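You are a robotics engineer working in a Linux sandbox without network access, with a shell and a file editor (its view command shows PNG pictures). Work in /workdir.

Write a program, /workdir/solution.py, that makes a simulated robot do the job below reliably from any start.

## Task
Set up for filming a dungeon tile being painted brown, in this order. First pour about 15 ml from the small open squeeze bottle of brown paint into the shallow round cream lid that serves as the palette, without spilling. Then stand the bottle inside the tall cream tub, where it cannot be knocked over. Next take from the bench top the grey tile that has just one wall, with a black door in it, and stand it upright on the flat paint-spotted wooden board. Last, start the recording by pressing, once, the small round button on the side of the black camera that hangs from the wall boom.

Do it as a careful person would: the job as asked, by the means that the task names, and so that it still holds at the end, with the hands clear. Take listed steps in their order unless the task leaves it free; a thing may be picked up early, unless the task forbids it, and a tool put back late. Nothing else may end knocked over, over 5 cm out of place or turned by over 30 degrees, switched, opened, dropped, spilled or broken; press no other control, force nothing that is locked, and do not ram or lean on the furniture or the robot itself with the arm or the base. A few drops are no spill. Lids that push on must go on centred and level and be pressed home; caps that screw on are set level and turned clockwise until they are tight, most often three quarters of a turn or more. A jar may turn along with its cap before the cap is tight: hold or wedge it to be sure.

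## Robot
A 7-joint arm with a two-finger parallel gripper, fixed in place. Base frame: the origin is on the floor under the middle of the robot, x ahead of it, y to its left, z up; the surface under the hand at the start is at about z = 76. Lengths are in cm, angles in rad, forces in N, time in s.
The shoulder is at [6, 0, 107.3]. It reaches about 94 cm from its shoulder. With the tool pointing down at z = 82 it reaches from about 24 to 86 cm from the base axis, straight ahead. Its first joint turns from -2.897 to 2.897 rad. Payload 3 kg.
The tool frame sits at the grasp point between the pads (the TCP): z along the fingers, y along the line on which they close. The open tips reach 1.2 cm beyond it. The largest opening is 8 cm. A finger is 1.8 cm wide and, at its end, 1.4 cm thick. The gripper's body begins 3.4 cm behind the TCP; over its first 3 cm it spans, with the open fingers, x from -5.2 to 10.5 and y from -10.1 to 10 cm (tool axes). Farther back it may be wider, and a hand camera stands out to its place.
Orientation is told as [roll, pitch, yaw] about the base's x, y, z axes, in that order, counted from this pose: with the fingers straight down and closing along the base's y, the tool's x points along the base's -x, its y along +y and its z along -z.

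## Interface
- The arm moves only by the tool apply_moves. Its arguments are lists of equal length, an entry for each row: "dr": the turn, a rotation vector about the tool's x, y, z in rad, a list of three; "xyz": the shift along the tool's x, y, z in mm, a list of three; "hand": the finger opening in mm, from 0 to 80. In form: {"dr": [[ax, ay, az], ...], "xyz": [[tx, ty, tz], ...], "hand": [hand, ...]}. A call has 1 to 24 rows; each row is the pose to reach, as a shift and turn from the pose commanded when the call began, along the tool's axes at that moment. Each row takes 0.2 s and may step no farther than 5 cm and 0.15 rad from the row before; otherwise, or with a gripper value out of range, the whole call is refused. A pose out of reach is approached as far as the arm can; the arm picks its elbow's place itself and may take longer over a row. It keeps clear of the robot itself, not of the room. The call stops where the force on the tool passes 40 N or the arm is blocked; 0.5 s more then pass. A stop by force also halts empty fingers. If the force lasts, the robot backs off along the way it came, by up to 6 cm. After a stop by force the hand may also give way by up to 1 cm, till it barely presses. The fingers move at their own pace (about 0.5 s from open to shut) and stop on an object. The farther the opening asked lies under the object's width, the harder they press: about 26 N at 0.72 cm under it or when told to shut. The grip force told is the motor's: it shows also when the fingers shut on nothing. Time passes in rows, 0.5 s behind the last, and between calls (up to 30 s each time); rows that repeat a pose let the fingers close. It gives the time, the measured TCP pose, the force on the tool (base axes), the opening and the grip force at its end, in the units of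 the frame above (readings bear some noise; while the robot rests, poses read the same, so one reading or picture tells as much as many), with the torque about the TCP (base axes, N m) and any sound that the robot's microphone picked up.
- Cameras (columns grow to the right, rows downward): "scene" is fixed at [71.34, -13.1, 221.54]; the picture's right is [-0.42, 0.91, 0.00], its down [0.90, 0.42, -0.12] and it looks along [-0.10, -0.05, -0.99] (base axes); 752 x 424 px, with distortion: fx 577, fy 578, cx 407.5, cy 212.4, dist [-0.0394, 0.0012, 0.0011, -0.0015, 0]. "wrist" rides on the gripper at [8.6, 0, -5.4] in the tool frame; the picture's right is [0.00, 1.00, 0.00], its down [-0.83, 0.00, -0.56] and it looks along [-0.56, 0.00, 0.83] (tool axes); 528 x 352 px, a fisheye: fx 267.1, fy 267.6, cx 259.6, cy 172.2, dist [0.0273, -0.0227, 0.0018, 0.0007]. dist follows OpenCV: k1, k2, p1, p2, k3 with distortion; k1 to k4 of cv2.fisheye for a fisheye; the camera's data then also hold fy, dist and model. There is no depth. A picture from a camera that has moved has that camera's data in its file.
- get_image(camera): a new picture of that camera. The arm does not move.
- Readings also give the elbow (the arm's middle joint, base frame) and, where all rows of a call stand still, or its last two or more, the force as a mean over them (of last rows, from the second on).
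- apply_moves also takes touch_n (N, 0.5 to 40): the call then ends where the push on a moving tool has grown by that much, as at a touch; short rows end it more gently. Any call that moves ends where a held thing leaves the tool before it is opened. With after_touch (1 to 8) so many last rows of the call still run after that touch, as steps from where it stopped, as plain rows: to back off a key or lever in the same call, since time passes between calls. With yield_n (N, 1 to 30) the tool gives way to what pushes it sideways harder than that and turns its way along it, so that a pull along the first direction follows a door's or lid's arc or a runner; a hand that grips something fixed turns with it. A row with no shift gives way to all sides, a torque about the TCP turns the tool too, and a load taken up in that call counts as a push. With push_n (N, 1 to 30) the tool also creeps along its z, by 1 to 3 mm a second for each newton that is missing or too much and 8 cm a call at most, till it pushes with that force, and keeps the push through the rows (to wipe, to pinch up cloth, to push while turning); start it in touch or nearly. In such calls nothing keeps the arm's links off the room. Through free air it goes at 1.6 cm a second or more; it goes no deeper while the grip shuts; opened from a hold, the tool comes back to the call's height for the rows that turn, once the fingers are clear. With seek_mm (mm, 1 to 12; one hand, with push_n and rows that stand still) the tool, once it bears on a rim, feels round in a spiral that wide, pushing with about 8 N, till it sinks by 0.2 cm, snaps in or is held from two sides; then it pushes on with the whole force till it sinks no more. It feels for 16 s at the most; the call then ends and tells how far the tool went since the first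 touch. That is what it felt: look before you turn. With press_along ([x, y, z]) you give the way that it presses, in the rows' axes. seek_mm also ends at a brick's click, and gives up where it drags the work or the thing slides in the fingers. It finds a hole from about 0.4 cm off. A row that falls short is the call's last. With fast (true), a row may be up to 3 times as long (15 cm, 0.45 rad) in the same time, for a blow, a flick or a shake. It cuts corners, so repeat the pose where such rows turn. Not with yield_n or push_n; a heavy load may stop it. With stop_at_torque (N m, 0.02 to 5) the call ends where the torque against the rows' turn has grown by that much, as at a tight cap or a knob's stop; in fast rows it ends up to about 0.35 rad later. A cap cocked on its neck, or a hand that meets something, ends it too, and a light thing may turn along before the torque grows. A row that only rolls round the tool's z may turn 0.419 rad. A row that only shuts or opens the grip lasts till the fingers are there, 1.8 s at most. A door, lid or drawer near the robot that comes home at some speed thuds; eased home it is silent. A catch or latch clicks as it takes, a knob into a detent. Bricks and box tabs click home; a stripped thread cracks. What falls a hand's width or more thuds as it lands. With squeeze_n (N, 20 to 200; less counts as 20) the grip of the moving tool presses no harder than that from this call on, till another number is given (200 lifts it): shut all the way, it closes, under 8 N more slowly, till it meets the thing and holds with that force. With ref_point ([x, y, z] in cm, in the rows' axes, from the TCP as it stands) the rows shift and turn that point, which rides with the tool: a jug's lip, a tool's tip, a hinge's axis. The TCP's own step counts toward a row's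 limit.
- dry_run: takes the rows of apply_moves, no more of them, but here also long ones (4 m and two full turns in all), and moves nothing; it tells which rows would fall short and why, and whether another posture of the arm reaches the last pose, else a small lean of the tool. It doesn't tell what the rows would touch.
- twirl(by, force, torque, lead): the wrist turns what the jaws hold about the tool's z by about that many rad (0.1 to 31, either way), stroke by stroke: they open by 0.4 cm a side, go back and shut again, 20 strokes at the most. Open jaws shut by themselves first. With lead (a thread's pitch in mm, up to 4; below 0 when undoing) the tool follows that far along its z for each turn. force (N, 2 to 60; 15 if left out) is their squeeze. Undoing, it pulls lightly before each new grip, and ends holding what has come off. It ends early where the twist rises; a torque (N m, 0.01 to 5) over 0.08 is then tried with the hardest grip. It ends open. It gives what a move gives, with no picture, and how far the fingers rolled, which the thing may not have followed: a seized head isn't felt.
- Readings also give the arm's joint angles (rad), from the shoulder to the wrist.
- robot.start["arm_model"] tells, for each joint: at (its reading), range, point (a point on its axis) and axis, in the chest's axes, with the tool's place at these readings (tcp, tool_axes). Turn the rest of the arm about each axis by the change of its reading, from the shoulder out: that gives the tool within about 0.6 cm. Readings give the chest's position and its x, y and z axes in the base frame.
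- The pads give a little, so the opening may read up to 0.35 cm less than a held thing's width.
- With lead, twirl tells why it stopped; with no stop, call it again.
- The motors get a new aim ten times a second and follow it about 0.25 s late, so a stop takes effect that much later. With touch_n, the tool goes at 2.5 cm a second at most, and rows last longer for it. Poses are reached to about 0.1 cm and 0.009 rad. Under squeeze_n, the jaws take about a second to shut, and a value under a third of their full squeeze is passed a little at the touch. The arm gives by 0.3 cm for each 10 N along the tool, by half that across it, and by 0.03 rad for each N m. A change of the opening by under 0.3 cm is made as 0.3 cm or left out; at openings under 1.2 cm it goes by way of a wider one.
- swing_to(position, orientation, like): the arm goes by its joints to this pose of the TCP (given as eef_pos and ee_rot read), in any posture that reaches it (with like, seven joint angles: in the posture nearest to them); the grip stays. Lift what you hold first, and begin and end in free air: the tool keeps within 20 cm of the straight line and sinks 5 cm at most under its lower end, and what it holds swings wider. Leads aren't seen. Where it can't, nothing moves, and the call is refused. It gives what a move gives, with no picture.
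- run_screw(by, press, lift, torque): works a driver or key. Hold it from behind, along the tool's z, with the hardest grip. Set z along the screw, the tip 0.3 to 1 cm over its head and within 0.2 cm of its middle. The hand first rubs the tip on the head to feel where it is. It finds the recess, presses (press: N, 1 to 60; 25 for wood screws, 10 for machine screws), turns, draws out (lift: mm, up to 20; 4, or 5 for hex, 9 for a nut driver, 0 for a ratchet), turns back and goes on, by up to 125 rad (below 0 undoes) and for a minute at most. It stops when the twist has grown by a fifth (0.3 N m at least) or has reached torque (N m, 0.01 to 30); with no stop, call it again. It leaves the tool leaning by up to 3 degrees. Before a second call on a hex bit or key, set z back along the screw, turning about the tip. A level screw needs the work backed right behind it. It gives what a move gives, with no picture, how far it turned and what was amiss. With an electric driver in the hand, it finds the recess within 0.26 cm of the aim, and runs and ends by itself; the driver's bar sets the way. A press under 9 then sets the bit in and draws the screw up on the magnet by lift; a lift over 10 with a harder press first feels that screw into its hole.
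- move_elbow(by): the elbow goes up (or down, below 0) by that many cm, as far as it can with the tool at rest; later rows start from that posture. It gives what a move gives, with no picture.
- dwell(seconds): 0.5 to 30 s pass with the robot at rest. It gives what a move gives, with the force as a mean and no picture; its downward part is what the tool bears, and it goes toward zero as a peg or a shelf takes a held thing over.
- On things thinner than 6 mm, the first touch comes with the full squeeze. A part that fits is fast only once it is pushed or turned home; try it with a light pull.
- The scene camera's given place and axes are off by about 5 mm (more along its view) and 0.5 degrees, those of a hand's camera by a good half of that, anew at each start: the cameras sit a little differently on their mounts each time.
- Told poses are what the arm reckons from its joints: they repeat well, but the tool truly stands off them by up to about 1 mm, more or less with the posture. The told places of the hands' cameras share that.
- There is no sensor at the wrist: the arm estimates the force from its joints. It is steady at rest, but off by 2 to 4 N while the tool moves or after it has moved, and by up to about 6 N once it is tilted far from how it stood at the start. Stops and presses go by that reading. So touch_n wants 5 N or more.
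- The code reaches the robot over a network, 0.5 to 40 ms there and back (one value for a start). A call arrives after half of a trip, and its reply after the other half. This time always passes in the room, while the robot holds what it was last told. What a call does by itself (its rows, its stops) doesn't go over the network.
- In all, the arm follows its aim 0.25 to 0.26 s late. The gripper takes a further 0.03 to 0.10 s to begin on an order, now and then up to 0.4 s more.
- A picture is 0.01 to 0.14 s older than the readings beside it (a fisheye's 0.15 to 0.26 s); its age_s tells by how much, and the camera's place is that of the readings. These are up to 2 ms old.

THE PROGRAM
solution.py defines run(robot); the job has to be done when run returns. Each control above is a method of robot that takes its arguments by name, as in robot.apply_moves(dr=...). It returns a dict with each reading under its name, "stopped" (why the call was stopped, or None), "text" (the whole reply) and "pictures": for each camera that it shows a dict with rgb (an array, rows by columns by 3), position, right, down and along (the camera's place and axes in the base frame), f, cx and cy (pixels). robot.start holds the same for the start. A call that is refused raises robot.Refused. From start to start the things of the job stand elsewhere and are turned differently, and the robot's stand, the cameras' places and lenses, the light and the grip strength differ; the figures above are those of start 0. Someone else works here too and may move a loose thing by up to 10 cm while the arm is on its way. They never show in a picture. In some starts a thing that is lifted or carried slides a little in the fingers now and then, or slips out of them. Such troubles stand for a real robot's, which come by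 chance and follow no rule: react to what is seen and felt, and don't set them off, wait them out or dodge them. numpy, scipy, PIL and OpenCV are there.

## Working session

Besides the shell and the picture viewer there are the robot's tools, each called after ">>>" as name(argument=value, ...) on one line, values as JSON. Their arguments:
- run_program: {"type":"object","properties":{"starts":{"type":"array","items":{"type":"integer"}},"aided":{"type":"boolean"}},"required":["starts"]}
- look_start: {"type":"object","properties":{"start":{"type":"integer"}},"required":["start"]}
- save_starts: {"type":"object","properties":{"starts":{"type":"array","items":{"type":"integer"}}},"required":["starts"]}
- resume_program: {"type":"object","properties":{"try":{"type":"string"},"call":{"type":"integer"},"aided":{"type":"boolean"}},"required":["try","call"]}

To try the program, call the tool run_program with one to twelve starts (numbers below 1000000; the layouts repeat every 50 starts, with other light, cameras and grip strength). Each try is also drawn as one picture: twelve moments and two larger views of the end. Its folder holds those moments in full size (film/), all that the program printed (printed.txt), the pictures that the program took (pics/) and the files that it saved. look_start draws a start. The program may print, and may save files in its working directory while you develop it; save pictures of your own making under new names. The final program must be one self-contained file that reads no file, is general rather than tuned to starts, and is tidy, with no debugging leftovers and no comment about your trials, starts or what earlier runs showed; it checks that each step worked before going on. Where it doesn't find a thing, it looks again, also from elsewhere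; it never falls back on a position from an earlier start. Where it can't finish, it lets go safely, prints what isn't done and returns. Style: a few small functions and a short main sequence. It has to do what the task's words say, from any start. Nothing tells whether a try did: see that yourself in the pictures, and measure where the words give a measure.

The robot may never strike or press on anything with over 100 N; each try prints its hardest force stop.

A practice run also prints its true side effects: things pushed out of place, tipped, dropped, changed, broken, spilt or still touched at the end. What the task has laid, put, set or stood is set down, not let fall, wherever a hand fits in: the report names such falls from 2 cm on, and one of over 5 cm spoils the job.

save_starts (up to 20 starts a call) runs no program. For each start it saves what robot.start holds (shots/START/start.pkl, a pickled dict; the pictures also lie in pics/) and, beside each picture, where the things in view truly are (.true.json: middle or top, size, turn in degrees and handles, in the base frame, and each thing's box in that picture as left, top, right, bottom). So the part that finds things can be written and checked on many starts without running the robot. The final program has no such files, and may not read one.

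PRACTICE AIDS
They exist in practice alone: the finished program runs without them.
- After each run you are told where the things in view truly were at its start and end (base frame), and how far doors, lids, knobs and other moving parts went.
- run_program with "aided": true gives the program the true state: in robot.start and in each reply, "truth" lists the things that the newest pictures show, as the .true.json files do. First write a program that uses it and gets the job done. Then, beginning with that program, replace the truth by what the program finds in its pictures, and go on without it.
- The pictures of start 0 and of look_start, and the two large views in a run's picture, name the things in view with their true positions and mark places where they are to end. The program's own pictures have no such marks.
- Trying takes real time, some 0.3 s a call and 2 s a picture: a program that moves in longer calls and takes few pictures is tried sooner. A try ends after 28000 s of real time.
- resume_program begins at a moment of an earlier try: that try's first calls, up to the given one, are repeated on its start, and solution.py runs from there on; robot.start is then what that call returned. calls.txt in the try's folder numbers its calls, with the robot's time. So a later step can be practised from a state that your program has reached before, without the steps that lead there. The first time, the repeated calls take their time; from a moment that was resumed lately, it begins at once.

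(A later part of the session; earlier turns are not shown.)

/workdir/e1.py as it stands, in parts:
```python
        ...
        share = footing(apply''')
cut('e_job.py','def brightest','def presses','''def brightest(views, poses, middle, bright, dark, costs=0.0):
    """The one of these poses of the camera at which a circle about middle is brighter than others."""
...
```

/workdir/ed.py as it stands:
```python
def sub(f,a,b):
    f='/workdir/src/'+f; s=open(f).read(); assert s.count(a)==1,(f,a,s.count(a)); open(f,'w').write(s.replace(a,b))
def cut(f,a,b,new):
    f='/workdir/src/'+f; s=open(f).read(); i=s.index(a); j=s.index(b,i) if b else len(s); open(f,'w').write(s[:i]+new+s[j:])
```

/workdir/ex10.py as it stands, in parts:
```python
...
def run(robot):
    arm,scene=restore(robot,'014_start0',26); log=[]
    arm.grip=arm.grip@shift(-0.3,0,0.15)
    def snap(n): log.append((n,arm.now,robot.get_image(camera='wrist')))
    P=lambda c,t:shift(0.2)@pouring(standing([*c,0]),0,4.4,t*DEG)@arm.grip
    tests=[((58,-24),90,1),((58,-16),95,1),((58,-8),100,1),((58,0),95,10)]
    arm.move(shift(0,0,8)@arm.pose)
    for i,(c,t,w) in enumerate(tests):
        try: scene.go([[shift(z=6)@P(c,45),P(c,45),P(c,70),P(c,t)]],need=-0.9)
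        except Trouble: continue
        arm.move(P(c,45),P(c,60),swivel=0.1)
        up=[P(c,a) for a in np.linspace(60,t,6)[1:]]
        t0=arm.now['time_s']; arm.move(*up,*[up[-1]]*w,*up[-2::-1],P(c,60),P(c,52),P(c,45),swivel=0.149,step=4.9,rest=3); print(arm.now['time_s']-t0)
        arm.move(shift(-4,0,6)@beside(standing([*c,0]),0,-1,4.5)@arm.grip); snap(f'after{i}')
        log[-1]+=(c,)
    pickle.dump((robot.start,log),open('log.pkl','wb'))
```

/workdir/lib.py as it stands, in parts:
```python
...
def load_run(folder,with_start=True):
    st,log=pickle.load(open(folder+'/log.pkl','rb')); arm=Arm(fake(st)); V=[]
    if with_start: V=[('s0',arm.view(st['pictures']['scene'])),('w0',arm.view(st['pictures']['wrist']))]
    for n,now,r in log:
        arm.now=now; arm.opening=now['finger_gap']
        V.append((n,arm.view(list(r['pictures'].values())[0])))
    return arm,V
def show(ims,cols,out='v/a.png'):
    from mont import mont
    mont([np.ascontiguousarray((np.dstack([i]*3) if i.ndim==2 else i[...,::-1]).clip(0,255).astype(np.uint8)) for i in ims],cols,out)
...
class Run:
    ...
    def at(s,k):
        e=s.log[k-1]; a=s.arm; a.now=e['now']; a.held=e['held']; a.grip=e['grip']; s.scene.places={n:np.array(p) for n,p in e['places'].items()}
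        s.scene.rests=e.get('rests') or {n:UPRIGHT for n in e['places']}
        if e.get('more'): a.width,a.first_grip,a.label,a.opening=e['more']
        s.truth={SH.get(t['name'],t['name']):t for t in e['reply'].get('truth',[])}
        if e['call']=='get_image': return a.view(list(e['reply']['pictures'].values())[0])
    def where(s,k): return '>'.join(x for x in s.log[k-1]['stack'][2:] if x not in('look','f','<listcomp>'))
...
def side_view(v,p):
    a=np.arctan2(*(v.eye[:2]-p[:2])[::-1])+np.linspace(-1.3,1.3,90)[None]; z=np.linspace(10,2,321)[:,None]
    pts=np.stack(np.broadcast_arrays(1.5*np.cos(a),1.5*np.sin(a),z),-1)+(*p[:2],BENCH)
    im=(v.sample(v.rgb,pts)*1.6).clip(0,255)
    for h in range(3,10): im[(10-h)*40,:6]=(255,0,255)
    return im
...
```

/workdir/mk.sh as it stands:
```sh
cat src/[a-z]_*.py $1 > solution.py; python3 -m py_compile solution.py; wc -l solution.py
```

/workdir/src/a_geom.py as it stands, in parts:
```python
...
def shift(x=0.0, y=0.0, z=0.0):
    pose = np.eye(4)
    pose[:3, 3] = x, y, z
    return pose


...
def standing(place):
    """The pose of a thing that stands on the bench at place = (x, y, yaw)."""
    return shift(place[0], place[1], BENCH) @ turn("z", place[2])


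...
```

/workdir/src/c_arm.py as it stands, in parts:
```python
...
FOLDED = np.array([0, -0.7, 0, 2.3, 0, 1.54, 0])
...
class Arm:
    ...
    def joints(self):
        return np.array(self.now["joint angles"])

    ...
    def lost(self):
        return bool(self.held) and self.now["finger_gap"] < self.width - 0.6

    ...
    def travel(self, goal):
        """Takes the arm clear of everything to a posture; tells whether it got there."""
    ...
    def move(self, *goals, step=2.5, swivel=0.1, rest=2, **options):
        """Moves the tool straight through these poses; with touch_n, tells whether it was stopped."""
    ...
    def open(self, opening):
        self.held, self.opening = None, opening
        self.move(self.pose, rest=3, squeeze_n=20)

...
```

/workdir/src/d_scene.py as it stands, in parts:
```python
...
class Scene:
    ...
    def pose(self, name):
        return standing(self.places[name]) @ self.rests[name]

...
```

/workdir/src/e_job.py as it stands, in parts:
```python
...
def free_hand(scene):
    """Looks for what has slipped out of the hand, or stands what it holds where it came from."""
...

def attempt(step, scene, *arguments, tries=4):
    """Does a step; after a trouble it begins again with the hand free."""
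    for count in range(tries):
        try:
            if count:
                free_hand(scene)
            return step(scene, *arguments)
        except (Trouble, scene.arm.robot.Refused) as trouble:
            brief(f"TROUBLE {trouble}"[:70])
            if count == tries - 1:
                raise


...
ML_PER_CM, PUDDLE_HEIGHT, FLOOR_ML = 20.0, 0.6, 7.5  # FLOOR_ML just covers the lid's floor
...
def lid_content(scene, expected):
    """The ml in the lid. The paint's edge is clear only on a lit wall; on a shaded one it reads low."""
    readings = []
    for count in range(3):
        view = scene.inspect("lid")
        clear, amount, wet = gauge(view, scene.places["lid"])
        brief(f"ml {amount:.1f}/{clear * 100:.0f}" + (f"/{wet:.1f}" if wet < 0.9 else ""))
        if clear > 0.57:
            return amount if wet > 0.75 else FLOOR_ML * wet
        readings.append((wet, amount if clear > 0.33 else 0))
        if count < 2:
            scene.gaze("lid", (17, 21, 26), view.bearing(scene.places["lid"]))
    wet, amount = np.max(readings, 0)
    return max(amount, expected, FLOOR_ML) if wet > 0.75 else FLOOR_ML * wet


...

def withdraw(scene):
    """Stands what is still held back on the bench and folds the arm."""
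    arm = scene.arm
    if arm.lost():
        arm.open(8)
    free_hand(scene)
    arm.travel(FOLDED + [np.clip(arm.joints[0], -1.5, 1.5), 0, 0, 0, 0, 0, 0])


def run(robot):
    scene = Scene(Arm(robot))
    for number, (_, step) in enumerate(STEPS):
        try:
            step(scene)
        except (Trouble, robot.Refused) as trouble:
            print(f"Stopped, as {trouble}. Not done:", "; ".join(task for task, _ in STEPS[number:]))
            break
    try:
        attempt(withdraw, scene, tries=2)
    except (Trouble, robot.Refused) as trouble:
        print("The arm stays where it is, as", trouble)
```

```bash
cd /workdir && export OMP_NUM_THREADS=1 OPENBLAS_NUM_THREADS=1 && python3 - <<'E'
from ed import *
sub('e_job.py','return amount if wet > 0.75 else FLOOR_ML * wet\n        readings','return amount\n        readings')
E
cat runs/054_start22/printed.txt; echo; cat runs/054_start38/printed.txt; ls runs | tail -30
```

```text
Stopped, as no clear way for the arm. Not done: stand the tile on the board; start the recording
The arm stays where it is, as no clear way for the arm
survey missed camera | STOP 37 take stopped in row 5: the held thing left the tool; the commanded pose is now t | TROUBLE the bottle slipped out of the fingers | found bottle [48.1 41.9 76. ] up [0. 0. 1.] | (87.0/87) | ml 10.8/65 | tight | SLID bottle 102 [-0.1 -0.  -0.  -3.5] | SLID bottle 112 [-0.  -0.  -0.2  0.1] | (87.6/87) | ml 15.1/62 | STOP 150 take stopped in row 4: the held thing left the tool; the commanded pose is now t | TROUBLE the tile slipped out of the fingers | found tile [25.2 43.3 76. ] up [0. 0. 1.] | STOP 174 travel the held thing left the tool; the commanded pose is now the measured one | TROUBLE the arm met something on its way | found tile [29.5 34.  78.6] up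 [-1.  0.  0.] | tight | tight | tight | tight | tight | TROUBLE no clear way for the arm | tight | tight | tight | tight | TROUBLE no clear way for the arm | tight | tight | tight | tight | TROUBLE no clear way for the arm | tight | tight | tight | tight | TROUBLE no clear way for the arm | cpu 121

STOP 27 take stopped in row 5: the held thing left the tool; the commanded pose is now t | TROUBLE the bottle slipped out of the fingers | found bottle [62.7 40.8 76. ] up [0. 0. 1.] | dim bottle [0.02 0.03 0.  ] 0.41 | SLID bottle 59 [ 0.   0.1 -0.  -3. ] | (86.7/86) | ml 5.7/56 7.9/57 4.1/50 | (87.9/86) | ml 5.9/54 8.6/57 | SLID bottle 109 [ 0.1  0.1 -0.4 -2. ] | (88.9/87) | SLID bottle 133 [ 0.4 -0.   0.2 -5.4] | follow [0.  0.1 0.7 7.4] -0.61 | ml 13.6/55 9.2/39 13.3/54 | regrip | dim bottle [0.07 0.06 0.  ] 0.40 | MOVED cream mixing tub [68.2 56.5 80. ]->[68.9 56.4 80. ] tilt 0 call 166 | tight | button [ 81.67  11.51 103.55] yaw -99 q 0.02 | button [ 75.72  10.75 103.42] yaw -32 q 0.91 | depth [0.09 0.05 0.  ] click | cpu 89
051_start32
051_start335
052_start121
052_start223
052_start28
052_start29
052_start30
052_start31
052_start32
052_start325
052_start33
052_start36
052_start37
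052_start38
053_start22
053_start28
053_start29
053_start30
053_start31
053_start32
053_start33
053_start34
054_start22
054_start26
054_start27
054_start35
054_start36
054_start37
054_start38
054_start39
```

```bash
cd /workdir && export OMP_NUM_THREADS=1 OPENBLAS_NUM_THREADS=1 && python3 - <<'E'
from ed import *
cut('e_job.py','def withdraw','def run(','''def let_go(arm):
    """Rights the held thing where it is, lowers it till it touches and opens the hand."""
    thing = arm.pose @ np.linalg.inv(arm.grip)
    tool = standing([*thing[:2, 3], np.arctan2(-thing[0, 1], thing[1, 1])]) @ arm.grip
    if not arm.move(shift(z=arm.pose[2, 3] - tool[2, 3]) @ tool, touch_n=6):
        arm.move(tool, step=1, touch_n=6)
    arm.open(8)
    arm.move(arm.pose @ shift(z=-7), touch_n=10)


def withdraw(scene):
    """Stands what is still held back on the bench and folds the arm."""
    arm = scene.arm
    try:
        free_hand(scene)
    finally:
        if arm.held:
            let_go(arm)
    arm.travel(FOLDED + [np.clip(arm.joints[0], -1.5, 1.5), 0, 0, 0, 0, 0, 0])


''')
sub('e_job.py','''        attempt(withdraw, scene, tries=2)
''','''        withdraw(scene)
''')
sub('e_job.py','def attempt(step, scene, *arguments, tries=4):','def attempt(step, scene, *arguments, tries=4):')
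E
sh mk.sh dev_log.py
```

```text
1370 solution.py
```

```bash
cd /workdir && export OMP_NUM_THREADS=1 OPENBLAS_NUM_THREADS=1 && python3 - <<'E'
from ed import *
sub('e_job.py','''    finally:
        if arm.held:
            let_go(arm)
''','''    except Trouble:
        if arm.held and not arm.lost():
            let_go(arm)
''')
E
sh mk.sh dev_log.py
```

```text
1370 solution.py
```

>>> run_program(starts=[22,26,27,36,37,38,21], aided=true)

```text
start 22: the program ran to its end; ended at 428 s after 231 calls; force stops 0; side effects: none; picture: runs/055_start22/film.png
truly, at the start (base frame, cm): earth stone paint bottle middle [47.8, 42.0, 81.1], turned 128.0 degrees; palette lid middle [57.1, 17.1, 76.9], turned 48.0 degrees; cream mixing tub middle [68.8, 61.7, 80.0], turned -33.0 degrees; single doorway tile middle [24.4, 43.6, 78.9], turned 154.0 degrees; drying board middle [32.5, 20.9, 76.3], turned 120.0 degrees
truly, at the end (base frame, cm): earth stone paint bottle middle [68.9, 61.4, 81.5], turned 172.0 degrees; palette lid middle [57.1, 17.1, 76.9], turned 48.0 degrees; cream mixing tub middle [68.8, 61.7, 80.0], turned -33.0 degrees; single doorway tile middle [32.1, 20.6, 79.5], turned -120.0 degrees; drying board middle [32.6, 21.0, 76.3], turned 120.0 degrees; overhead camera middle [55.6, 21.6, 102.7], turned to -34.9 degrees (shut -35.0, open 35.0)
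truly, parts that move: overhead camera record key slides from 0 (shut) to 2 (open) mm: -0 at the start, -0 to 1.4 on the way, -0 at the end; overhead camera turns from -35 (shut) to 35 (open) degrees: -35 at the start, -35 to -34.9 on the way, -34.9 at the end; tripod camera shutter key slides from 0 (shut) to 2 (open) mm: -0 at the start, -0 to -0 on the way, -0 at the end; tripod camera record key slides from 0 (shut) to 2 (open) mm: -0 at the start, -0 to -0 on the way, -0 at the end; camera boom turns from -12 (shut) to 75 (open) degrees: -12 at the start, -12 to -12 on the way, -12 at the end; centre unit fifth drawer slides from 0 (shut) to 110 (open) mm: 0 at the start, 0 to 0 on the way, 0 at the end; centre unit fourth drawer slides from 0 (shut) to 110 (open) mm: 0 at the start, 0 to 0 on the way, 0 at the end; centre unit first drawer slides from 0 (shut) to 110 (open) mm: -0 at the start, -0 to -0 on the way, -0 at the end
survey missed camera | tight | follow [0.  0.1 0.4 2.7] -0.39 | SLID bottle 56 [-0.2  0.  -0.1 -0.3] | (86.9/87) | follow [ 0.  -0.1  0.4  9.3] -0.47 | ml 10.5/66 | SLID bottle 78 [-0.3 -0.1  0.1 -6.8] | follow [ 0.  -0.   0.6 16.8] -0.35 | SLID bottle 80 [-0.1 -0.1 -0.3 -1.2] | (88.2/87) | ml 6.2/47 | follow [ 0.  -0.   0.6 21.8] -0.44 | ml 9.9/58 | regrip | (89.2/88) | ml 16.2/57 | STOP 169 take stopped in row 6: the held thing left the tool; the commanded pose is now t | TROUBLE the tile slipped out of the fingers | found tile [27.  40.4 76. ] up [0. 0. 1.] | button [ 54.72  25.38 103.5 ] yaw -27 q 0.36 | button [ 54.73  24.85 103.55] yaw -26 q 0.95 | depth [-0.13 -0.02 -0.04] click | cpu 105

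start 26: the program ran to its end; ended at 277 s after 140 calls; force stops 0; side effects: none; picture: runs/055_start26/film.png
truly, at the start (base frame, cm): earth stone paint bottle middle [67.3, 44.0, 81.1], turned -67.0 degrees; palette lid middle [59.7, 7.5, 76.9], turned -171.0 degrees; cream mixing tub middle [82.2, 19.1, 80.0], turned -138.0 degrees; single doorway tile middle [67.8, 18.2, 78.9], turned -54.0 degrees; drying board middle [44.3, 20.7, 76.3], turned 43.0 degrees; overhead camera middle [80.3, 4.0, 102.7], turned to -35.0 degrees (shut -35.0, open 35.0)
truly, at the end (base frame, cm): earth stone paint bottle middle [81.6, 18.8, 81.5], turned 168.0 degrees; palette lid middle [59.7, 7.5, 76.9], turned -171.0 degrees; cream mixing tub middle [82.2, 19.1, 80.0], turned -138.0 degrees; single doorway tile middle [44.1, 20.6, 79.5], turned -17.0 degrees; drying board middle [44.3, 20.7, 76.3], turned 43.0 degrees
truly, parts that move: overhead camera turns from -35 (shut) to 35 (open) degrees: -35 at the start, -35 to -35 on the way, -35 at the end; overhead camera record key slides from 0 (shut) to 2 (open) mm: -0 at the start, -0 to 1.4 on the way, -0 at the end; camera boom turns from -12 (shut) to 75 (open) degrees: -12 at the start, -12 to -12 on the way, -12 at the end
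follow [ 0.  -0.2  0.4  5.6] -0.57 | SLID bottle 34 [-0.1 -0.   0.   0.1] | (86.9/87) | ml 2.0/43 | follow [ 0.  -0.1  0.5  8.5] -0.52 | ml 7.5/40 | ml 8.8/62 | (88.0/87) | ml 13.4/55 | ml 10.5/46 | ml 8.1/42 | SLID bottle 95 [ 0.  -0.1  0.2  5.8] | follow [ 0.  -0.   0.7 13.8] -0.60 | SLID bottle 97 [ 0.1 -0.  -0.   0.6] | button [ 79.24   7.35 103.68] yaw -28 q 0.90 | depth [0.2  0.06 0.03] click | cpu 80

start 27: the program ran to its end; ended at 533 s after 301 calls; force stops 0; side effects: none; picture: runs/055_start27/film.png
truly, at the start (base frame, cm): earth stone paint bottle middle [41.2, 78.4, 81.1], turned -116.0 degrees; palette lid middle [56.5, 43.6, 76.9], turned 168.0 degrees; cream mixing tub middle [30.5, 80.5, 80.0], turned -136.0 degrees; single doorway tile middle [5.4, 75.9, 78.9], turned 19.0 degrees; drying board middle [26.1, 54.0, 76.3], turned 137.0 degrees; overhead camera middle [34.4, 42.9, 102.7], turned to -35.0 degrees (shut -35.0, open 35.0)
truly, at the end (base frame, cm): earth stone paint bottle middle [29.3, 81.5, 81.5], turned -83.0 degrees; palette lid middle [56.5, 43.6, 76.9], turned 168.0 degrees; cream mixing tub middle [30.2, 80.8, 80.0], turned -136.0 degrees; single doorway tile middle [26.2, 53.7, 79.5], turned 1.0 degrees; drying board middle [26.1, 54.0, 76.3], turned 137.0 degrees; overhead camera middle [34.4, 42.9, 102.7], turned to -35.0 degrees (shut -35.0, open 35.0)
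truly, parts that move: overhead camera turns from -35 (shut) to 35 (open) degrees: -35 at the start, -35 to -35 on the way, -35 at the end; spare toggle switch turns from -20 (shut) to 20 (open) degrees: -20 at the start, -20 to -20 on the way, -20 at the end; camera boom turns from -12 (shut) to 75 (open) degrees: -12 at the start, -12 to -12 on the way, -12 at the end; centre unit third drawer slides from 0 (shut) to 110 (open) mm: 0 at the start, 0 to 0 on the way, 0 at the end; centre unit second drawer slides from 0 (shut) to 110 (open) mm: 0 at the start, 0 to 0 on the way, 0 at the end; tripod camera shutter key slides from 0 (shut) to 2 (open) mm: -0 at the start, -0 to -0 on the way, -0 at the end; tripod camera record key slides from 0 (shut) to 2 (open) mm: -0 at the start, -0 to -0 on the way, -0 at the end; centre unit first drawer slides from 0 (shut) to 110 (open) mm: -0 at the start, -0 to -0 on the way, -0 at the end
STOP 27 take stopped in row 4: the held thing left the tool; the commanded pose is now t | TROUBLE the bottle slipped out of the fingers | found bottle [41.  78.7 76. ] up [0. 0. 1.] | STOP 48 take stopped in row 5: the held thing left the tool; the commanded pose is now t | TROUBLE the bottle slipped out of the fingers | found bottle [41.2 78.6 76. ] up [0. 0. 1.] | dim bottle [0.02 0.04 0.  ] 0.41 | follow [ 0.  -0.1  0.3  2.6] -0.37 | follow [ 0.  -0.1  0.3  5.9] -0.45 | (87.0/86) | ml -1.1/39/0.8 | ml 8.2/59 | (88.0/87) | SLID bottle 121 [-0.4  0.  -0.2 -2. ] | ml 0.1/36/0.8 | follow [ 0.  -0.1  0.2 10.7] -0.56 | ml 8.8/51 | SLID bottle 136 [-0.2 -0.   0.1 -6. ] | follow [ 0.  -0.1  0.3 16.2] -0.65 | ml 7.6/55 | SLID bottle 144 [-0.2  0.  -0.  -2.9] | follow [ 0.  -0.1  0.3 20.7] -0.59 | (89.2/88) | follow [ 0.  -0.1  0.4 25.2] -0.59 |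 ml 16.6/55 | follow [ 0.  -0.1  0.8 29.8] -0.27 | ml 24.0/35/0.9 | SLID bottle 170 [ 0.1 -0.  -0.6  0. ] | ml 14.1/48 | regrip | dim bottle [0.03 0.03 0.  ] 0.42 | MOVED spare jar lid [ 65.2 101.   83.7]->[ 65.2 101.   77.2] tilt 0 call 198 | STOP 199 take stopped in row 4: the held thing left the tool; the commanded pose is now t | TROUBLE the bottle slipped out of the fingers | found bottle [41.3 78.9 76. ] up [0. 0. 1.] | dim bottle [ 0.01 -0.02  0.  ] 0.41 | MOVED spare jar lid [ 65.2 101.   77.2]->[ 65.2 101.   83.7] tilt 0 call 223 | MOVED cream mixing tub [30.5 80.5 80. ]->[30.2 80.8 80. ] tilt 0 call 237 | STOP 249 travel the held thing left the tool; the commanded pose is now the measured one | TROUBLE the tile slipped out of the fingers | found tile [17.  66.3 76. ] up [0. 0. 1.] | button [ 33.38  46.02 103.38] yaw -32 q 0.94 | depth [-0.05 -0.01  0.01] click | cpu 128

start 36: the program ran to its end; ended at 260 s after 128 calls; force stops 0; side effects: none; picture: runs/055_start36/film.png
truly, at the start (base frame, cm): earth stone paint bottle middle [58.6, 30.6, 81.1], turned 136.0 degrees; palette lid middle [43.7, 16.6, 76.9], turned 93.0 degrees; cream mixing tub middle [77.1, 52.1, 80.0], turned 36.0 degrees; single doorway tile middle [35.1, 37.3, 78.9], turned 92.0 degrees; drying board middle [51.4, 4.8, 76.3], turned -140.0 degrees; overhead camera record key middle [61.8, 17.8, 103.5], slid to -0.0 (shut 0.0, open 0.2); overhead camera middle [62.7, 14.6, 102.7], turned to -35.0 degrees (shut -35.0, open 35.0); corner doorway tile middle [71.2, 15.8, 78.9], turned -155.0 degrees; used paper towel middle [66.2, -6.0, 76.4], its own corners [[69.9, 3.4, 76.9], [56.4, -6.5, 76.0], [62.5, -15.4, 76.4], [75.9, -5.5, 76.3]], 100%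 lying open; castle grey paint bottle cap middle [87.7, 3.6, 87.5], turned -105.0 degrees
truly, at the end (base frame, cm): earth stone paint bottle middle [76.8, 51.9, 81.5], turned 175.0 degrees; palette lid middle [43.7, 16.6, 76.9], turned 93.0 degrees; cream mixing tub middle [77.1, 52.1, 80.0], turned 36.0 degrees; single doorway tile middle [51.3, 4.5, 79.5], turned 41.0 degrees; drying board middle [51.4, 4.8, 76.3], turned -140.0 degrees; overhead camera record key middle [61.8, 17.9, 103.4], slid to -0.0 (shut 0.0, open 0.2)
truly, parts that move: overhead camera record key slides from 0 (shut) to 2 (open) mm: -0 at the start, -0 to 1.4 on the way, -0 at the end; overhead camera turns from -35 (shut) to 35 (open) degrees: -35 at the start, -35 to -32.6 on the way, -32.6 at the end; camera boom turns from -12 (shut) to 75 (open) degrees: -12 at the start, -12 to -12 on the way, -12 at the end; centre unit first drawer slides from 0 (shut) to 110 (open) mm: -0 at the start, -0 to -0 on the way, -0 at the end; centre unit second drawer slides from 0 (shut) to 110 (open) mm: 0 at the start, 0 to 0 on the way, 0 at the end
(87.2/86) | ml 8.5/59 | (87.8/87) | ml 9.4/60 | (89.4/89) | ml 15.4/60 | button [ 61.7   17.93 103.38] yaw -27 q 0.90 | depth [ 0.05  0.01 -0.09] click | cpu 67

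start 37: the program ran to its end; ended at 282 s after 143 calls; force stops 0; side effects: none; picture: runs/055_start37/film.png
truly, at the start (base frame, cm): earth stone paint bottle middle [72.8, 41.7, 81.1], turned -104.0 degrees; palette lid middle [72.6, 16.1, 76.9], turned -168.0 degrees; cream mixing tub middle [73.9, 30.1, 80.0], turned 151.0 degrees; single doorway tile middle [36.8, 53.0, 78.9], turned -86.0 degrees; drying board middle [48.6, 19.3, 76.3], turned -54.0 degrees
truly, at the end (base frame, cm): earth stone paint bottle middle [73.6, 30.1, 81.5], turned -87.0 degrees; palette lid middle [72.6, 16.1, 76.9], turned -168.0 degrees; cream mixing tub middle [73.9, 30.1, 80.0], turned 151.0 degrees; single doorway tile middle [48.8, 19.6, 79.5], turned -143.0 degrees; drying board middle [48.6, 19.3, 76.3], turned -54.0 degrees; overhead camera middle [73.3, 11.1, 102.7], turned to -34.9 degrees (shut -35.0, open 35.0)
truly, parts that move: overhead camera record key slides from 0 (shut) to 2 (open) mm: -0 at the start, -0 to 1.4 on the way, -0 at the end; overhead camera turns from -35 (shut) to 35 (open) degrees: -35 at the start, -35 to -34.9 on the way, -34.9 at the end; camera boom turns from -12 (shut) to 75 (open) degrees: -12 at the start, -12 to -12 on the way, -12 at the end; near unit fifth drawer slides from 0 (shut) to 110 (open) mm: 0 at the start, 0 to 0 on the way, 0 at the end; tripod camera shutter key slides from 0 (shut) to 2 (open) mm: -0 at the start, -0 to -0 on the way, -0 at the end
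SLID bottle 37 [ 0.  -0.1 -0.  -3.3] | follow [ 0.  -0.1 -0.1  2.5] -0.71 | (87.1/86) | follow [ 0.  -0.1 -0.   7. ] -0.66 | ml 7.7/54 | ml 9.5/63 | follow [ 0.  -0.1 -0.   9.3] -0.64 | (88.4/87) | ml 9.9/57 | SLID bottle 72 [ 0.1 -0.  -0.  -0. ] | (89.3/88) | ml 12.6/53 | ml 15.5/62 | button [ 72.35  14.36 103.55] yaw -28 q 0.93 | depth [-0.03  0.05  0.03] click | cpu 68

start 38: the program ran to its end; ended at 478 s after 261 calls; force stops 0; side effects: none; picture: runs/055_start38/film.png
truly, at the start (base frame, cm): earth stone paint bottle middle [62.2, 40.5, 81.1], turned -167.0 degrees; palette lid middle [74.5, 24.5, 76.9], turned -64.0 degrees; cream mixing tub middle [68.2, 56.5, 80.0], turned -94.0 degrees; single doorway tile middle [49.4, 33.2, 78.9], turned 158.0 degrees; drying board middle [45.5, 18.2, 76.3], turned -11.0 degrees
truly, at the end (base frame, cm): earth stone paint bottle middle [68.0, 56.3, 81.5], turned 84.0 degrees; palette lid middle [74.5, 24.5, 76.9], turned -64.0 degrees; cream mixing tub middle [68.2, 56.5, 80.0], turned -94.0 degrees; single doorway tile middle [45.4, 18.3, 79.5], turned 124.0 degrees; drying board middle [45.5, 18.2, 76.3], turned -11.0 degrees; overhead camera middle [76.8, 7.5, 102.7], turned to -34.9 degrees (shut -35.0, open 35.0)
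truly, parts that move: overhead camera record key slides from 0 (shut) to 2 (open) mm: -0 at the start, -0 to 1.3 on the way, -0 at the end; overhead camera turns from -35 (shut) to 35 (open) degrees: -35 at the start, -35 to -34.9 on the way, -34.9 at the end
survey missed camera | (86.5/83) | follow [ 0.  -0.  -0.   1.5] -0.36 | ml 6.7/49/0.9 | ml 6.2/29/0.4 | SLID bottle 65 [ 0.   0.1 -0.1 -6.8] | follow [ 0.  -0.1  0.3  7.3] -0.45 | ml 7.7/55 | SLID bottle 69 [ 0.2  0.1 -0.5 -3.8] | (88.3/84) | ml 7.9/47 | ml 9.2/32 | ml 7.0/66 | (89.3/86) | ml 4.8/48 | follow [ 0.   0.3  0.3 13.6] -0.22 | ml 7.0/45 | ml 9.4/63 | SLID bottle 131 [ 0.1  0.1 -0.4 -9.7] | follow [ 0.   0.   0.4 20.2] -0.40 | impassable lid -99.0 | SLID bottle 134 [ 0.4  0.1 -0.6 -2.9] | (90.5/87) | ml 5.1/40 | ml 9.0/44 | ml 10.3/65 | regrip | dim bottle [ 0.05 -0.01  0.  ] 0.40 | (91.6/89) | ml 8.4/38/0.9 | ml 15.5/55 | ml 16.7/62 | button [ 75.67  10.75 103.42] yaw -28 q 0.93 | depth [ 0.12  0.05 -0.02] click | cpu 109

start 21: the program ran to its end; ended at 336 s after 188 calls; force stops 0; side effects: none; picture: runs/055_start21/film.png
truly, at the start (base frame, cm): earth stone paint bottle middle [60.3, -40.5, 81.1], turned -84.0 degrees; palette lid middle [42.8, -39.6, 76.9], turned 30.0 degrees; cream mixing tub middle [82.1, -41.6, 80.0], turned -173.0 degrees; single doorway tile middle [52.2, -17.7, 78.9], turned 92.0 degrees; drying board middle [28.6, -24.0, 76.3], turned 111.0 degrees; overhead camera record key middle [46.3, -41.1, 103.5], slid to -0.0 (shut 0.0, open 0.2); overhead camera middle [44.6, -44.0, 102.7], turned to -35.0 degrees (shut -35.0, open 35.0); camera boom middle [72.1, -45.8, 142.0], turned to -12.0 degrees (shut -12.0, open 75.0); earth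 stone paint bottle cap middle [60.0, -15.0, 77.9], turned -90.0 degrees; blue acrylic bottle cap middle [86.2, -7.7, 96.5], turned -107.0 degrees
truly, at the end (base frame, cm): earth stone paint bottle middle [81.7, -41.5, 81.5], turned -55.0 degrees; palette lid middle [42.8, -39.6, 76.9], turned 30.0 degrees; cream mixing tub middle [82.1, -41.6, 80.0], turned -173.0 degrees; single doorway tile middle [28.6, -24.4, 79.5], turned -99.0 degrees; drying board middle [28.6, -24.0, 76.3], turned 111.0 degrees; overhead camera middle [44.6, -44.0, 102.7], turned to -34.5 degrees (shut -35.0, open 35.0)
truly, parts that move: overhead camera record key slides from 0 (shut) to 2 (open) mm: -0 at the start, -0 to 1.4 on the way, -0 at the end; overhead camera turns from -35 (shut) to 35 (open) degrees: -35 at the start, -35 to -34.5 on the way, -34.5 at the end; camera boom turns from -12 (shut) to 75 (open) degrees: -12 at the start, -12 to -12 on the way, -12 at the end; tripod camera shutter key slides from 0 (shut) to 2 (open) mm: -0 at the start, -0 to -0 on the way, -0 at the end; centre unit first drawer slides from 0 (shut) to 110 (open) mm: -0 at the start, -0 to -0 on the way, -0 at the end; centre unit second drawer slides from 0 (shut) to 110 (open) mm: 0 at the start, 0 to 0 on the way, 0 at the end; centre unit third drawer slides from 0 (shut) to 110 (open) mm: 0 at the start, 0 to 0 on the way, 0 at the end
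tight | (87.0/85) | ml 7.1/43/0.8 | SLID bottle 61 [ 0.  -0.  -0.1 -3. ] | ml 9.5/71 | (88.1/87) | ml 7.5/43/0.8 | ml 10.9/62 | (89.4/88) | ml 24.2/24/0.8 | ml 16.9/63 | SLID bottle 120 [ 0.2 -0.  -0.2  1.8] | MOVED single doorway tile [ 52.2 -17.7  78.9]->[50.4 -9.2 78.9] tilt 0 call 136 | lost tile [-0.78  0.2   0.06] 0.10 | found tile [50.3 -9.3 76. ] up [0. 0. 1.] | button [ 46.29 -41.17 103.42] yaw -71 q 0.96 | depth [-0.16  0.04  0.  ] click | cpu 85
```

```bash
cd /workdir && export OMP_NUM_THREADS=1 OPENBLAS_NUM_THREADS=1 && cat > t85.py <<'E'
from lib import *
note=lambda *a:None
best={}
for f in sorted(glob.glob('runs/0[3-9]*')):
    if os.path.exists(f+'/log.pkl') and f[5:8]>='036': best[int(f.split('start')[1])]=f
ims=[]
for s,f in sorted(best.items()):
    try: r=Run(f[5:])
    except Exception: continue
    ks=[k for k in r.pics if 'take' in r.where(k) and 'confirm' in r.where(k) and 'pour' in r.where(k) and 'search' not in r.where(k)]
    if not ks: continue
    k=ks[0]; v=r.at(k); p=r.log[k]['places']['bottle']
    im=cv2.resize(side_view(v,p),(56,320)); cv2.putText(im,str(s),(8,14),0,0.5,(255,255,0)); ims.append(im)
print(len(ims)); show(ims,23)
E
python3 t85.py
```

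```text
23
```

View /workdir/v/a.png

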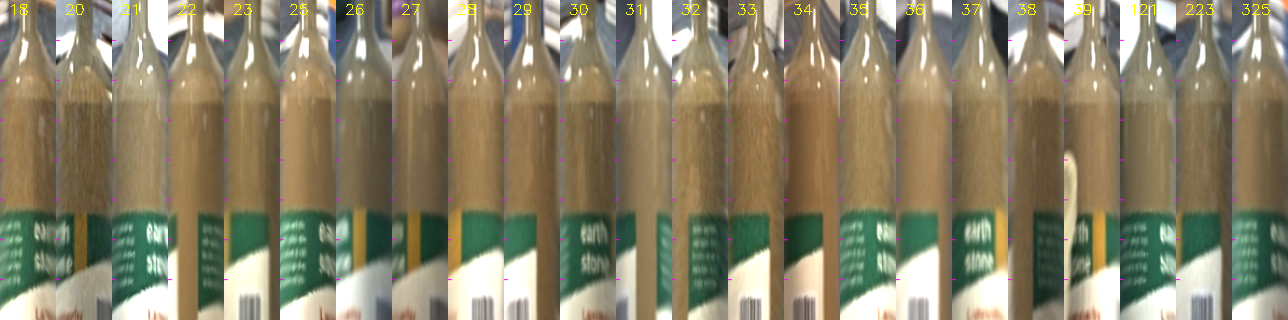

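>>> run_program(starts=[400,401,402,403,404,405,406,407,408,409], aided=true)

```text
start 400: the program ran to its end; ended at 290 s after 138 calls; force stops 0; side effects: none; picture: runs/056_start400/film.png
truly, at the start (base frame, cm): earth stone paint bottle middle [70.2, -23.4, 81.1], turned -121.0 degrees; palette lid middle [52.2, -46.6, 76.9], turned -87.0 degrees; cream mixing tub middle [90.1, -10.1, 80.0], turned 88.0 degrees; single doorway tile middle [59.2, 9.1, 78.9], turned -145.0 degrees; drying board middle [45.8, -31.4, 76.3], turned -12.0 degrees; overhead camera middle [59.6, -49.0, 102.7], turned to -35.0 degrees (shut -35.0, open 35.0)
truly, at the end (base frame, cm): earth stone paint bottle middle [89.9, -10.0, 81.5], turned -148.0 degrees; palette lid middle [52.2, -46.6, 76.9], turned -87.0 degrees; cream mixing tub middle [90.1, -10.1, 80.0], turned 88.0 degrees; single doorway tile middle [45.6, -31.2, 79.5], turned 167.0 degrees; drying board middle [45.8, -31.4, 76.3], turned -12.0 degrees; overhead camera middle [59.6, -49.0, 102.7], turned to -33.9 degrees (shut -35.0, open 35.0)
truly, parts that move: overhead camera turns from -35 (shut) to 35 (open) degrees: -35 at the start, -35 to -33.9 on the way, -33.9 at the end; overhead camera record key slides from 0 (shut) to 2 (open) mm: -0 at the start, -0 to 1.4 on the way, -0 at the end
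survey missed tile | (86.5/85) | ml 7.9/63 | (88.0/87) | ml 9.4/60 | (89.2/88) | ml 14.6/65 | button [ 61.11 -46.04 103.45] yaw -73 q 0.90 | depth [ 0.02  0.02 -0.02] click | cpu 97

start 401: the program ran to its end; ended at 266 s after 136 calls; force stops 0; side effects: none; picture: runs/056_start401/film.png
truly, at the start (base frame, cm): earth stone paint bottle middle [10.1, 69.7, 81.1], turned 148.0 degrees; palette lid middle [39.1, 77.2, 76.9], turned 34.0 degrees; cream mixing tub middle [22.5, 89.6, 80.0], turned -22.0 degrees; single doorway tile middle [0.4, 62.9, 78.9], turned -25.0 degrees; drying board middle [35.2, 56.3, 76.3], turned 168.0 degrees; overhead camera record key middle [41.1, 66.3, 103.5], slid to -0.0 (shut 0.0, open 0.2); overhead camera middle [44.0, 64.6, 102.7], turned to -35.0 degrees (shut -35.0, open 35.0)
truly, at the end (base frame, cm): earth stone paint bottle middle [22.3, 89.4, 81.5], turned 78.0 degrees; palette lid middle [39.1, 77.2, 76.9], turned 34.0 degrees; cream mixing tub middle [22.5, 89.6, 80.0], turned -22.0 degrees; single doorway tile middle [35.0, 56.5, 79.5], turned -102.0 degrees; drying board middle [35.2, 56.3, 76.3], turned 168.0 degrees
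truly, parts that move: overhead camera record key slides from 0 (shut) to 2 (open) mm: -0 at the start, -0 to 1.4 on the way, -0 at the end; overhead camera turns from -35 (shut) to 35 (open) degrees: -35 at the start, -35 to -34.9 on the way, -34.9 at the end
(86.6/86) | ml 7.9/58/0.9 | (87.8/87) | ml 11.0/60 | (89.3/88) | ml 13.2/55 | ml 16.5/66 | button [ 41.14  66.24 103.55] yaw 16 q 0.95 | depth [-0.08  0.07 -0.03] click | cpu 67

start 402: the program ran to its end; ended at 348 s after 179 calls; force stops 0; side effects: none; picture: runs/056_start402/film.png
truly, at the start (base frame, cm): earth stone paint bottle middle [21.8, 59.2, 81.1], turned -163.0 degrees; palette lid middle [60.0, 29.7, 76.9], turned 122.0 degrees; cream mixing tub middle [46.0, 74.1, 80.0], turned -64.0 degrees; single doorway tile middle [19.6, 66.4, 78.9], turned 127.0 degrees; drying board middle [33.1, 52.9, 76.3], turned -161.0 degrees; overhead camera middle [41.4, 35.8, 102.7], turned to -35.0 degrees (shut -35.0, open 35.0)
truly, at the end (base frame, cm): earth stone paint bottle middle [46.8, 72.5, 81.5], turned 117.0 degrees; palette lid middle [60.0, 29.7, 76.9], turned 122.0 degrees; cream mixing tub middle [46.1, 73.6, 80.0], turned -64.0 degrees; single doorway tile middle [33.4, 53.1, 79.5], turned 109.0 degrees; drying board middle [33.1, 52.9, 76.3], turned -161.0 degrees; overhead camera middle [41.4, 35.8, 102.7], turned to -35.0 degrees (shut -35.0, open 35.0)
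truly, parts that move: overhead camera turns from -35 (shut) to 35 (open) degrees: -35 at the start, -35 to -35 on the way, -35 at the end; spare toggle switch turns from -20 (shut) to 20 (open) degrees: -20 at the start, -20 to -20 on the way, -20 at the end; tripod camera shutter key slides from 0 (shut) to 2 (open) mm: -0 at the start, -0 to -0 on the way, -0 at the end; tripod camera record key slides from 0 (shut) to 2 (open) mm: -0 at the start, -0 to -0 on the way, -0 at the end; camera boom turns from -12 (shut) to 75 (open) degrees: -12 at the start, -12 to -12 on the way, -12 at the end; overhead camera record key slides from 0 (shut) to 2 (open) mm: -0 at the start, -0 to 1.4 on the way, -0 at the end
tight | (86.7/87) | ml 8.6/45 | ml 8.8/63 | (87.9/88) | ml 23.6/27 | ml 12.9/58 | MOVED cream mixing tub [46.  74.1 80. ]->[46.1 73.6 80. ] tilt 0 call 122 | MOVED single doorway tile [19.6 66.4 78.9]->[13.9 60.9 78.9] tilt 0 call 131 | lost tile [-0.92  0.03  0.  ] 0.00 | found tile [13.9 61.1 76. ] up [0. 0. 1.] | button [ 40.57  39.08 103.58] yaw -31 q 0.94 | depth [-0.06  0.02 -0.02] click | cpu 101

start 403: the program ran to its end; ended at 235 s after 119 calls; force stops 0; side effects: none; picture: runs/056_start403/film.png
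truly, at the start (base frame, cm): earth stone paint bottle middle [56.6, 36.7, 81.1], turned 134.0 degrees; palette lid middle [61.5, -4.5, 76.9], turned 160.0 degrees; cream mixing tub middle [71.2, 20.5, 80.0], turned 132.0 degrees; single doorway tile middle [61.1, 54.8, 78.9], turned 7.0 degrees; drying board middle [44.3, 31.0, 76.3], turned 171.0 degrees
truly, at the end (base frame, cm): earth stone paint bottle middle [71.3, 20.3, 81.5], turned -32.0 degrees; palette lid middle [61.5, -4.5, 76.9], turned 160.0 degrees; cream mixing tub middle [71.2, 20.5, 80.0], turned 132.0 degrees; single doorway tile middle [44.3, 30.8, 79.5], turned -10.0 degrees; drying board middle [44.3, 31.0, 76.3], turned 171.0 degrees; overhead camera middle [73.3, 11.1, 102.7], turned to -34.9 degrees (shut -35.0, open 35.0)
truly, parts that move: overhead camera record key slides from 0 (shut) to 2 (open) mm: -0 at the start, -0 to 1.4 on the way, -0 at the end; overhead camera turns from -35 (shut) to 35 (open) degrees: -35 at the start, -35 to -34.9 on the way, -34.9 at the end
(86.8/87) | ml 8.6/61 | (87.9/88) | ml 14.1/58 | button [ 72.3   14.24 103.42] yaw -31 q 0.89 | depth [-0.02  0.06  0.05] click | cpu 65

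start 404: the program ran to its end; ended at 309 s after 156 calls; force stops 0; side effects: none; picture: runs/056_start404/film.png
truly, at the start (base frame, cm): earth stone paint bottle middle [64.3, 42.3, 81.1], turned 140.0 degrees; palette lid middle [60.2, 10.1, 76.9], turned -76.0 degrees; cream mixing tub middle [69.4, 18.7, 80.0], turned 65.0 degrees; single doorway tile middle [48.9, 26.5, 78.9], turned 170.0 degrees; drying board middle [66.7, -5.0, 76.3], turned 21.0 degrees
truly, at the end (base frame, cm): earth stone paint bottle middle [69.3, 18.9, 81.5], turned 109.0 degrees; palette lid middle [60.2, 10.1, 76.9], turned -76.0 degrees; cream mixing tub middle [69.4, 18.7, 80.0], turned 65.0 degrees; single doorway tile middle [66.9, -5.0, 79.5], turned 111.0 degrees; drying board middle [66.7, -5.0, 76.3], turned 21.0 degrees
truly, parts that move: overhead camera turns from -35 (shut) to 35 (open) degrees: -35 at the start, -35 to -34.5 on the way, -34.5 at the end; overhead camera record key slides from 0 (shut) to 2 (open) mm: -0 at the start, -0 to 1.2 on the way, -0 at the end
(86.9/85) | ml 1.0/40 | ml 7.2/67 | (87.9/87) | ml 9.0/53 | ml 8.4/66 | (89.4/88) | ml 8.2/40 | ml 14.3/60 | button [ 79.2    7.37 103.5 ] yaw -25 q 0.95 | depth [0.18 0.09 0.03] click | cpu 84

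start 405: the program ran to its end; ended at 301 s after 153 calls; force stops 0; side effects: none; picture: runs/056_start405/film.png
truly, at the start (base frame, cm): earth stone paint bottle middle [41.6, 67.0, 81.1], turned -133.0 degrees; palette lid middle [45.5, 24.1, 76.9], turned 4.0 degrees; cream mixing tub middle [58.2, 69.9, 80.0], turned -120.0 degrees; single doorway tile middle [33.6, 75.3, 78.9], turned 110.0 degrees; drying board middle [31.6, 36.4, 76.3], turned -98.0 degrees; overhead camera middle [48.5, 28.7, 102.7], turned to -35.0 degrees (shut -35.0, open 35.0)
truly, at the end (base frame, cm): earth stone paint bottle middle [57.9, 69.7, 81.5], turned 168.0 degrees; palette lid middle [45.5, 24.1, 76.9], turned 4.0 degrees; cream mixing tub middle [58.2, 69.9, 80.0], turned -120.0 degrees; single doorway tile middle [31.7, 36.5, 79.5], turned 97.0 degrees; drying board middle [31.6, 36.4, 76.3], turned -98.0 degrees; overhead camera middle [48.5, 28.7, 102.7], turned to -35.0 degrees (shut -35.0, open 35.0)
truly, parts that move: overhead camera turns from -35 (shut) to 35 (open) degrees: -35 at the start, -35 to -35 on the way, -35 at the end; overhead camera record key slides from 0 (shut) to 2 (open) mm: -0 at the start, -0 to 1.4 on the way, -0 at the end; camera boom turns from -12 (shut) to 75 (open) degrees: -12 at the start, -12 to -12 on the way, -12 at the end
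SLID bottle 41 [ 0.4  0.  -0.2 -2.7] | (86.6/84) | ml 8.5/42/0.7 | ml 9.5/58/0.8 | (87.9/86) | ml 7.6/45/0.8 | ml 9.9/71 | (89.5/87) | ml 10.8/42/0.8 | ml 12.2/61 | SLID bottle 105 [ 0.1 -0.  -0.3  1.8] | button [ 47.42  32.05 103.5 ] yaw -31 q 0.96 | depth [ 0.1   0.02 -0.01] click | cpu 81

start 406: the program ran to its end; ended at 284 s after 152 calls; force stops 0; side effects: none; picture: runs/056_start406/film.png
truly, at the start (base frame, cm): earth stone paint bottle middle [41.9, 81.0, 81.1], turned 51.0 degrees; palette lid middle [58.4, 38.6, 76.9], turned -33.0 degrees; cream mixing tub middle [29.1, 84.5, 80.0], turned -162.0 degrees; single doorway tile middle [31.9, 71.6, 78.9], turned 158.0 degrees; drying board middle [27.2, 50.8, 76.3], turned 121.0 degrees; overhead camera record key middle [51.1, 56.3, 103.5], slid to -0.0 (shut 0.0, open 0.2); overhead camera middle [54.0, 54.6, 102.7], turned to -35.0 degrees (shut -35.0, open 35.0)
truly, at the end (base frame, cm): earth stone paint bottle middle [29.3, 84.4, 81.5], turned 156.0 degrees; palette lid middle [58.4, 38.6, 76.9], turned -33.0 degrees; cream mixing tub middle [29.1, 84.5, 80.0], turned -162.0 degrees; single doorway tile middle [27.4, 51.0, 79.5], turned 166.0 degrees; drying board middle [27.2, 50.8, 76.3], turned 121.0 degrees
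truly, parts that move: overhead camera record key slides from 0 (shut) to 2 (open) mm: -0 at the start, -0 to 1.5 on the way, -0 at the end; overhead camera turns from -35 (shut) to 35 (open) degrees: -35 at the start, -35 to -34.7 on the way, -34.7 at the end; camera boom turns from -12 (shut) to 75 (open) degrees: -12 at the start, -12 to -12 on the way, -12 at the end; centre unit sixth drawer slides from 0 (shut) to 110 (open) mm: 0 at the start, 0 to 0 on the way, 0 at the end; centre unit fifth drawer slides from 0 (shut) to 110 (open) mm: 0 at the start, 0 to 0 on the way, 0 at the end; centre unit fourth drawer slides from 0 (shut) to 110 (open) mm: 0 at the start, 0 to 0 on the way, 0 at the end; centre unit third drawer slides from 0 (shut) to 110 (open) mm: 0 at the start, 0 to 0 on the way, 0 at the end; tripod camera shutter key slides from 0 (shut) to 2 (open) mm: -0 at the start, -0 to -0 on the way, -0 at the end
STOP 26 take stopped in row 5: the held thing left the tool; the commanded pose is now t | TROUBLE the bottle slipped out of the fingers | found bottle [41.8 80.8 76. ] up [0. 0. 1.] | follow [0.  0.1 0.1 2.6] -0.54 | SLID bottle 64 [-0.1  0.  -0.1  0. ] | (86.9/87) | ml 8.8/51 | ml 9.3/63 | follow [0.  0.1 0.2 7.4] -0.56 | (88.1/88) | ml 13.8/53 | ml 14.3/60 | button [ 50.69  56.19 103.38] yaw 17 q 0.89 | depth [0.26 0.04 0.  ] click | cpu 73

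start 407: the program ran to its end; ended at 271 s after 136 calls; force stops 0; side effects: none; picture: runs/056_start407/film.png
truly, at the start (base frame, cm): earth stone paint bottle middle [62.8, 28.5, 81.1], turned -149.0 degrees; palette lid middle [66.8, 4.2, 76.9], turned 166.0 degrees; cream mixing tub middle [74.1, 31.8, 80.0], turned -137.0 degrees; single doorway tile middle [52.7, 27.0, 78.9], turned -47.0 degrees; drying board middle [51.9, 11.8, 76.3], turned 152.0 degrees
truly, at the end (base frame, cm): earth stone paint bottle middle [73.4, 33.1, 81.5], turned 179.0 degrees; palette lid middle [66.8, 4.2, 76.9], turned 166.0 degrees; cream mixing tub middle [73.9, 32.1, 80.0], turned -137.0 degrees; single doorway tile middle [51.7, 11.4, 79.5], turned -59.0 degrees; drying board middle [51.9, 11.7, 76.3], turned 152.0 degrees; overhead camera middle [76.8, 7.5, 102.7], turned to -34.9 degrees (shut -35.0, open 35.0)
truly, parts that move: overhead camera turns from -35 (shut) to 35 (open) degrees: -35 at the start, -35 to -34.9 on the way, -34.9 at the end; tripod camera shutter key slides from 0 (shut) to 2 (open) mm: -0 at the start, -0 to -0 on the way, -0 at the end; overhead camera record key slides from 0 (shut) to 2 (open) mm: -0 at the start, -0 to 1.5 on the way, -0 at the end
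(86.5/85) | ml 8.1/64 | (88.0/87) | ml 9.6/57 | ml 7.9/60 | SLID bottle 72 [-0.1 -0.   0.1 -3.3] | follow [ 0.  -0.   0.1  3.5] -0.61 | SLID bottle 79 [-0.   0.  -0.1 -0.3] | (89.2/89) | ml 16.2/63 | SLID bottle 87 [ 0.1 -0.   0.2  3.8] | follow [ 0.  -0.1  0.3  6.3] -0.63 | SLID bottle 89 [-0.1 -0.1 -0.   0.8] | MOVED cream mixing tub [74.1 31.8 80. ]->[73.9 32.1 80. ] tilt 0 call 96 | button [ 75.82  10.81 103.5 ] yaw -27 q 0.90 | depth [ 0.02  0.04 -0.04] click | cpu 73

start 408: the program ran to its end; ended at 290 s after 149 calls; force stops 0; side effects: none; picture: runs/056_start408/film.png
truly, at the start (base frame, cm): earth stone paint bottle middle [41.5, 51.3, 81.1], turned -77.0 degrees; palette lid middle [50.9, 9.8, 76.9], turned -22.0 degrees; cream mixing tub middle [66.0, 57.8, 80.0], turned 34.0 degrees; single doorway tile middle [19.9, 44.1, 78.9], turned -14.0 degrees; drying board middle [30.6, 25.8, 76.3], turned 35.0 degrees; overhead camera middle [55.6, 21.6, 102.7], turned to -35.0 degrees (shut -35.0, open 35.0); camera boom middle [76.3, 39.8, 142.0], turned to -12.0 degrees (shut -12.0, open 75.0)
truly, at the end (base frame, cm): earth stone paint bottle middle [66.2, 58.0, 81.5], turned 163.0 degrees; palette lid middle [50.9, 9.8, 76.9], turned -22.0 degrees; cream mixing tub middle [66.0, 57.8, 80.0], turned 34.0 degrees; single doorway tile middle [30.4, 25.7, 79.5], turned -40.0 degrees; drying board middle [30.6, 25.8, 76.3], turned 35.0 degrees; overhead camera record key middle [54.7, 24.9, 103.5], slid to -0.0 (shut 0.0, open 0.2); overhead camera middle [55.6, 21.6, 102.7], turned to -34.9 degrees (shut -35.0, open 35.0)
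truly, parts that move: overhead camera turns from -35 (shut) to 35 (open) degrees: -35 at the start, -35 to -34.9 on the way, -34.9 at the end; camera boom turns from -12 (shut) to 75 (open) degrees: -12 at the start, -12 to -12 on the way, -12 at the end; overhead camera record key slides from 0 (shut) to 2 (open) mm: -0 at the start, -0 to 1.3 on the way, -0 at the end; tripod camera shutter key slides from 0 (shut) to 2 (open) mm: -0 at the start, -0 to -0 on the way, -0 at the end; tripod camera record key slides from 0 (shut) to 2 (open) mm: -0 at the start, -0 to -0 on the way, -0 at the end; centre unit first drawer slides from 0 (shut) to 110 (open) mm: -0 at the start, -0 to -0 on the way, -0 at the end
(87.0/86) | ml 10.4/32/0.7 | ml 9.2/70 | (87.6/87) | ml 9.8/59 | (88.8/88) | ml 15.0/61 | button [ 54.68  25.01 103.68] yaw -30 q 0.97 | depth [0.04 0.02 0.01] click | cpu 72

start 409: the program ran to its end; ended at 295 s after 152 calls; force stops 0; side effects: none; picture: runs/056_start409/film.png
truly, at the start (base frame, cm): earth stone paint bottle middle [56.9, 15.5, 81.1], turned 59.0 degrees; palette lid middle [68.4, -5.9, 76.9], turned -51.0 degrees; cream mixing tub middle [86.1, 32.7, 80.0], turned 85.0 degrees; single doorway tile middle [60.8, 49.5, 78.9], turned 116.0 degrees; drying board middle [41.9, 21.7, 76.3], turned 152.0 degrees
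truly, at the end (base frame, cm): earth stone paint bottle middle [85.8, 32.8, 81.5], turned -1.0 degrees; palette lid middle [68.4, -5.9, 76.9], turned -51.0 degrees; cream mixing tub middle [86.1, 32.7, 80.0], turned 85.0 degrees; single doorway tile middle [42.0, 21.8, 79.5], turned 151.0 degrees; drying board middle [41.9, 21.7, 76.3], turned 152.0 degrees; overhead camera middle [76.8, 7.5, 102.7], turned to -35.0 degrees (shut -35.0, open 35.0)
truly, parts that move: overhead camera turns from -35 (shut) to 35 (open) degrees: -35 at the start, -35 to -35 on the way, -35 at the end; overhead camera record key slides from 0 (shut) to 2 (open) mm: -0 at the start, -0 to 1.4 on the way, -0 at the end; tripod camera record key slides from 0 (shut) to 2 (open) mm: -0 at the start, -0 to -0 on the way, -0 at the end
(86.5/84) | ml 8.1/41/0.9 | ml 9.8/32 | ml 7.3/50 | (88.1/87) | ml 10.1/45 | ml 9.6/64 | (89.1/88) | ml 15.0/55 | ml 14.8/63 | button [ 75.84  10.71 103.38] yaw -28 q 0.95 | depth [-0.05  0.04 -0.03] click | cpu 72
```

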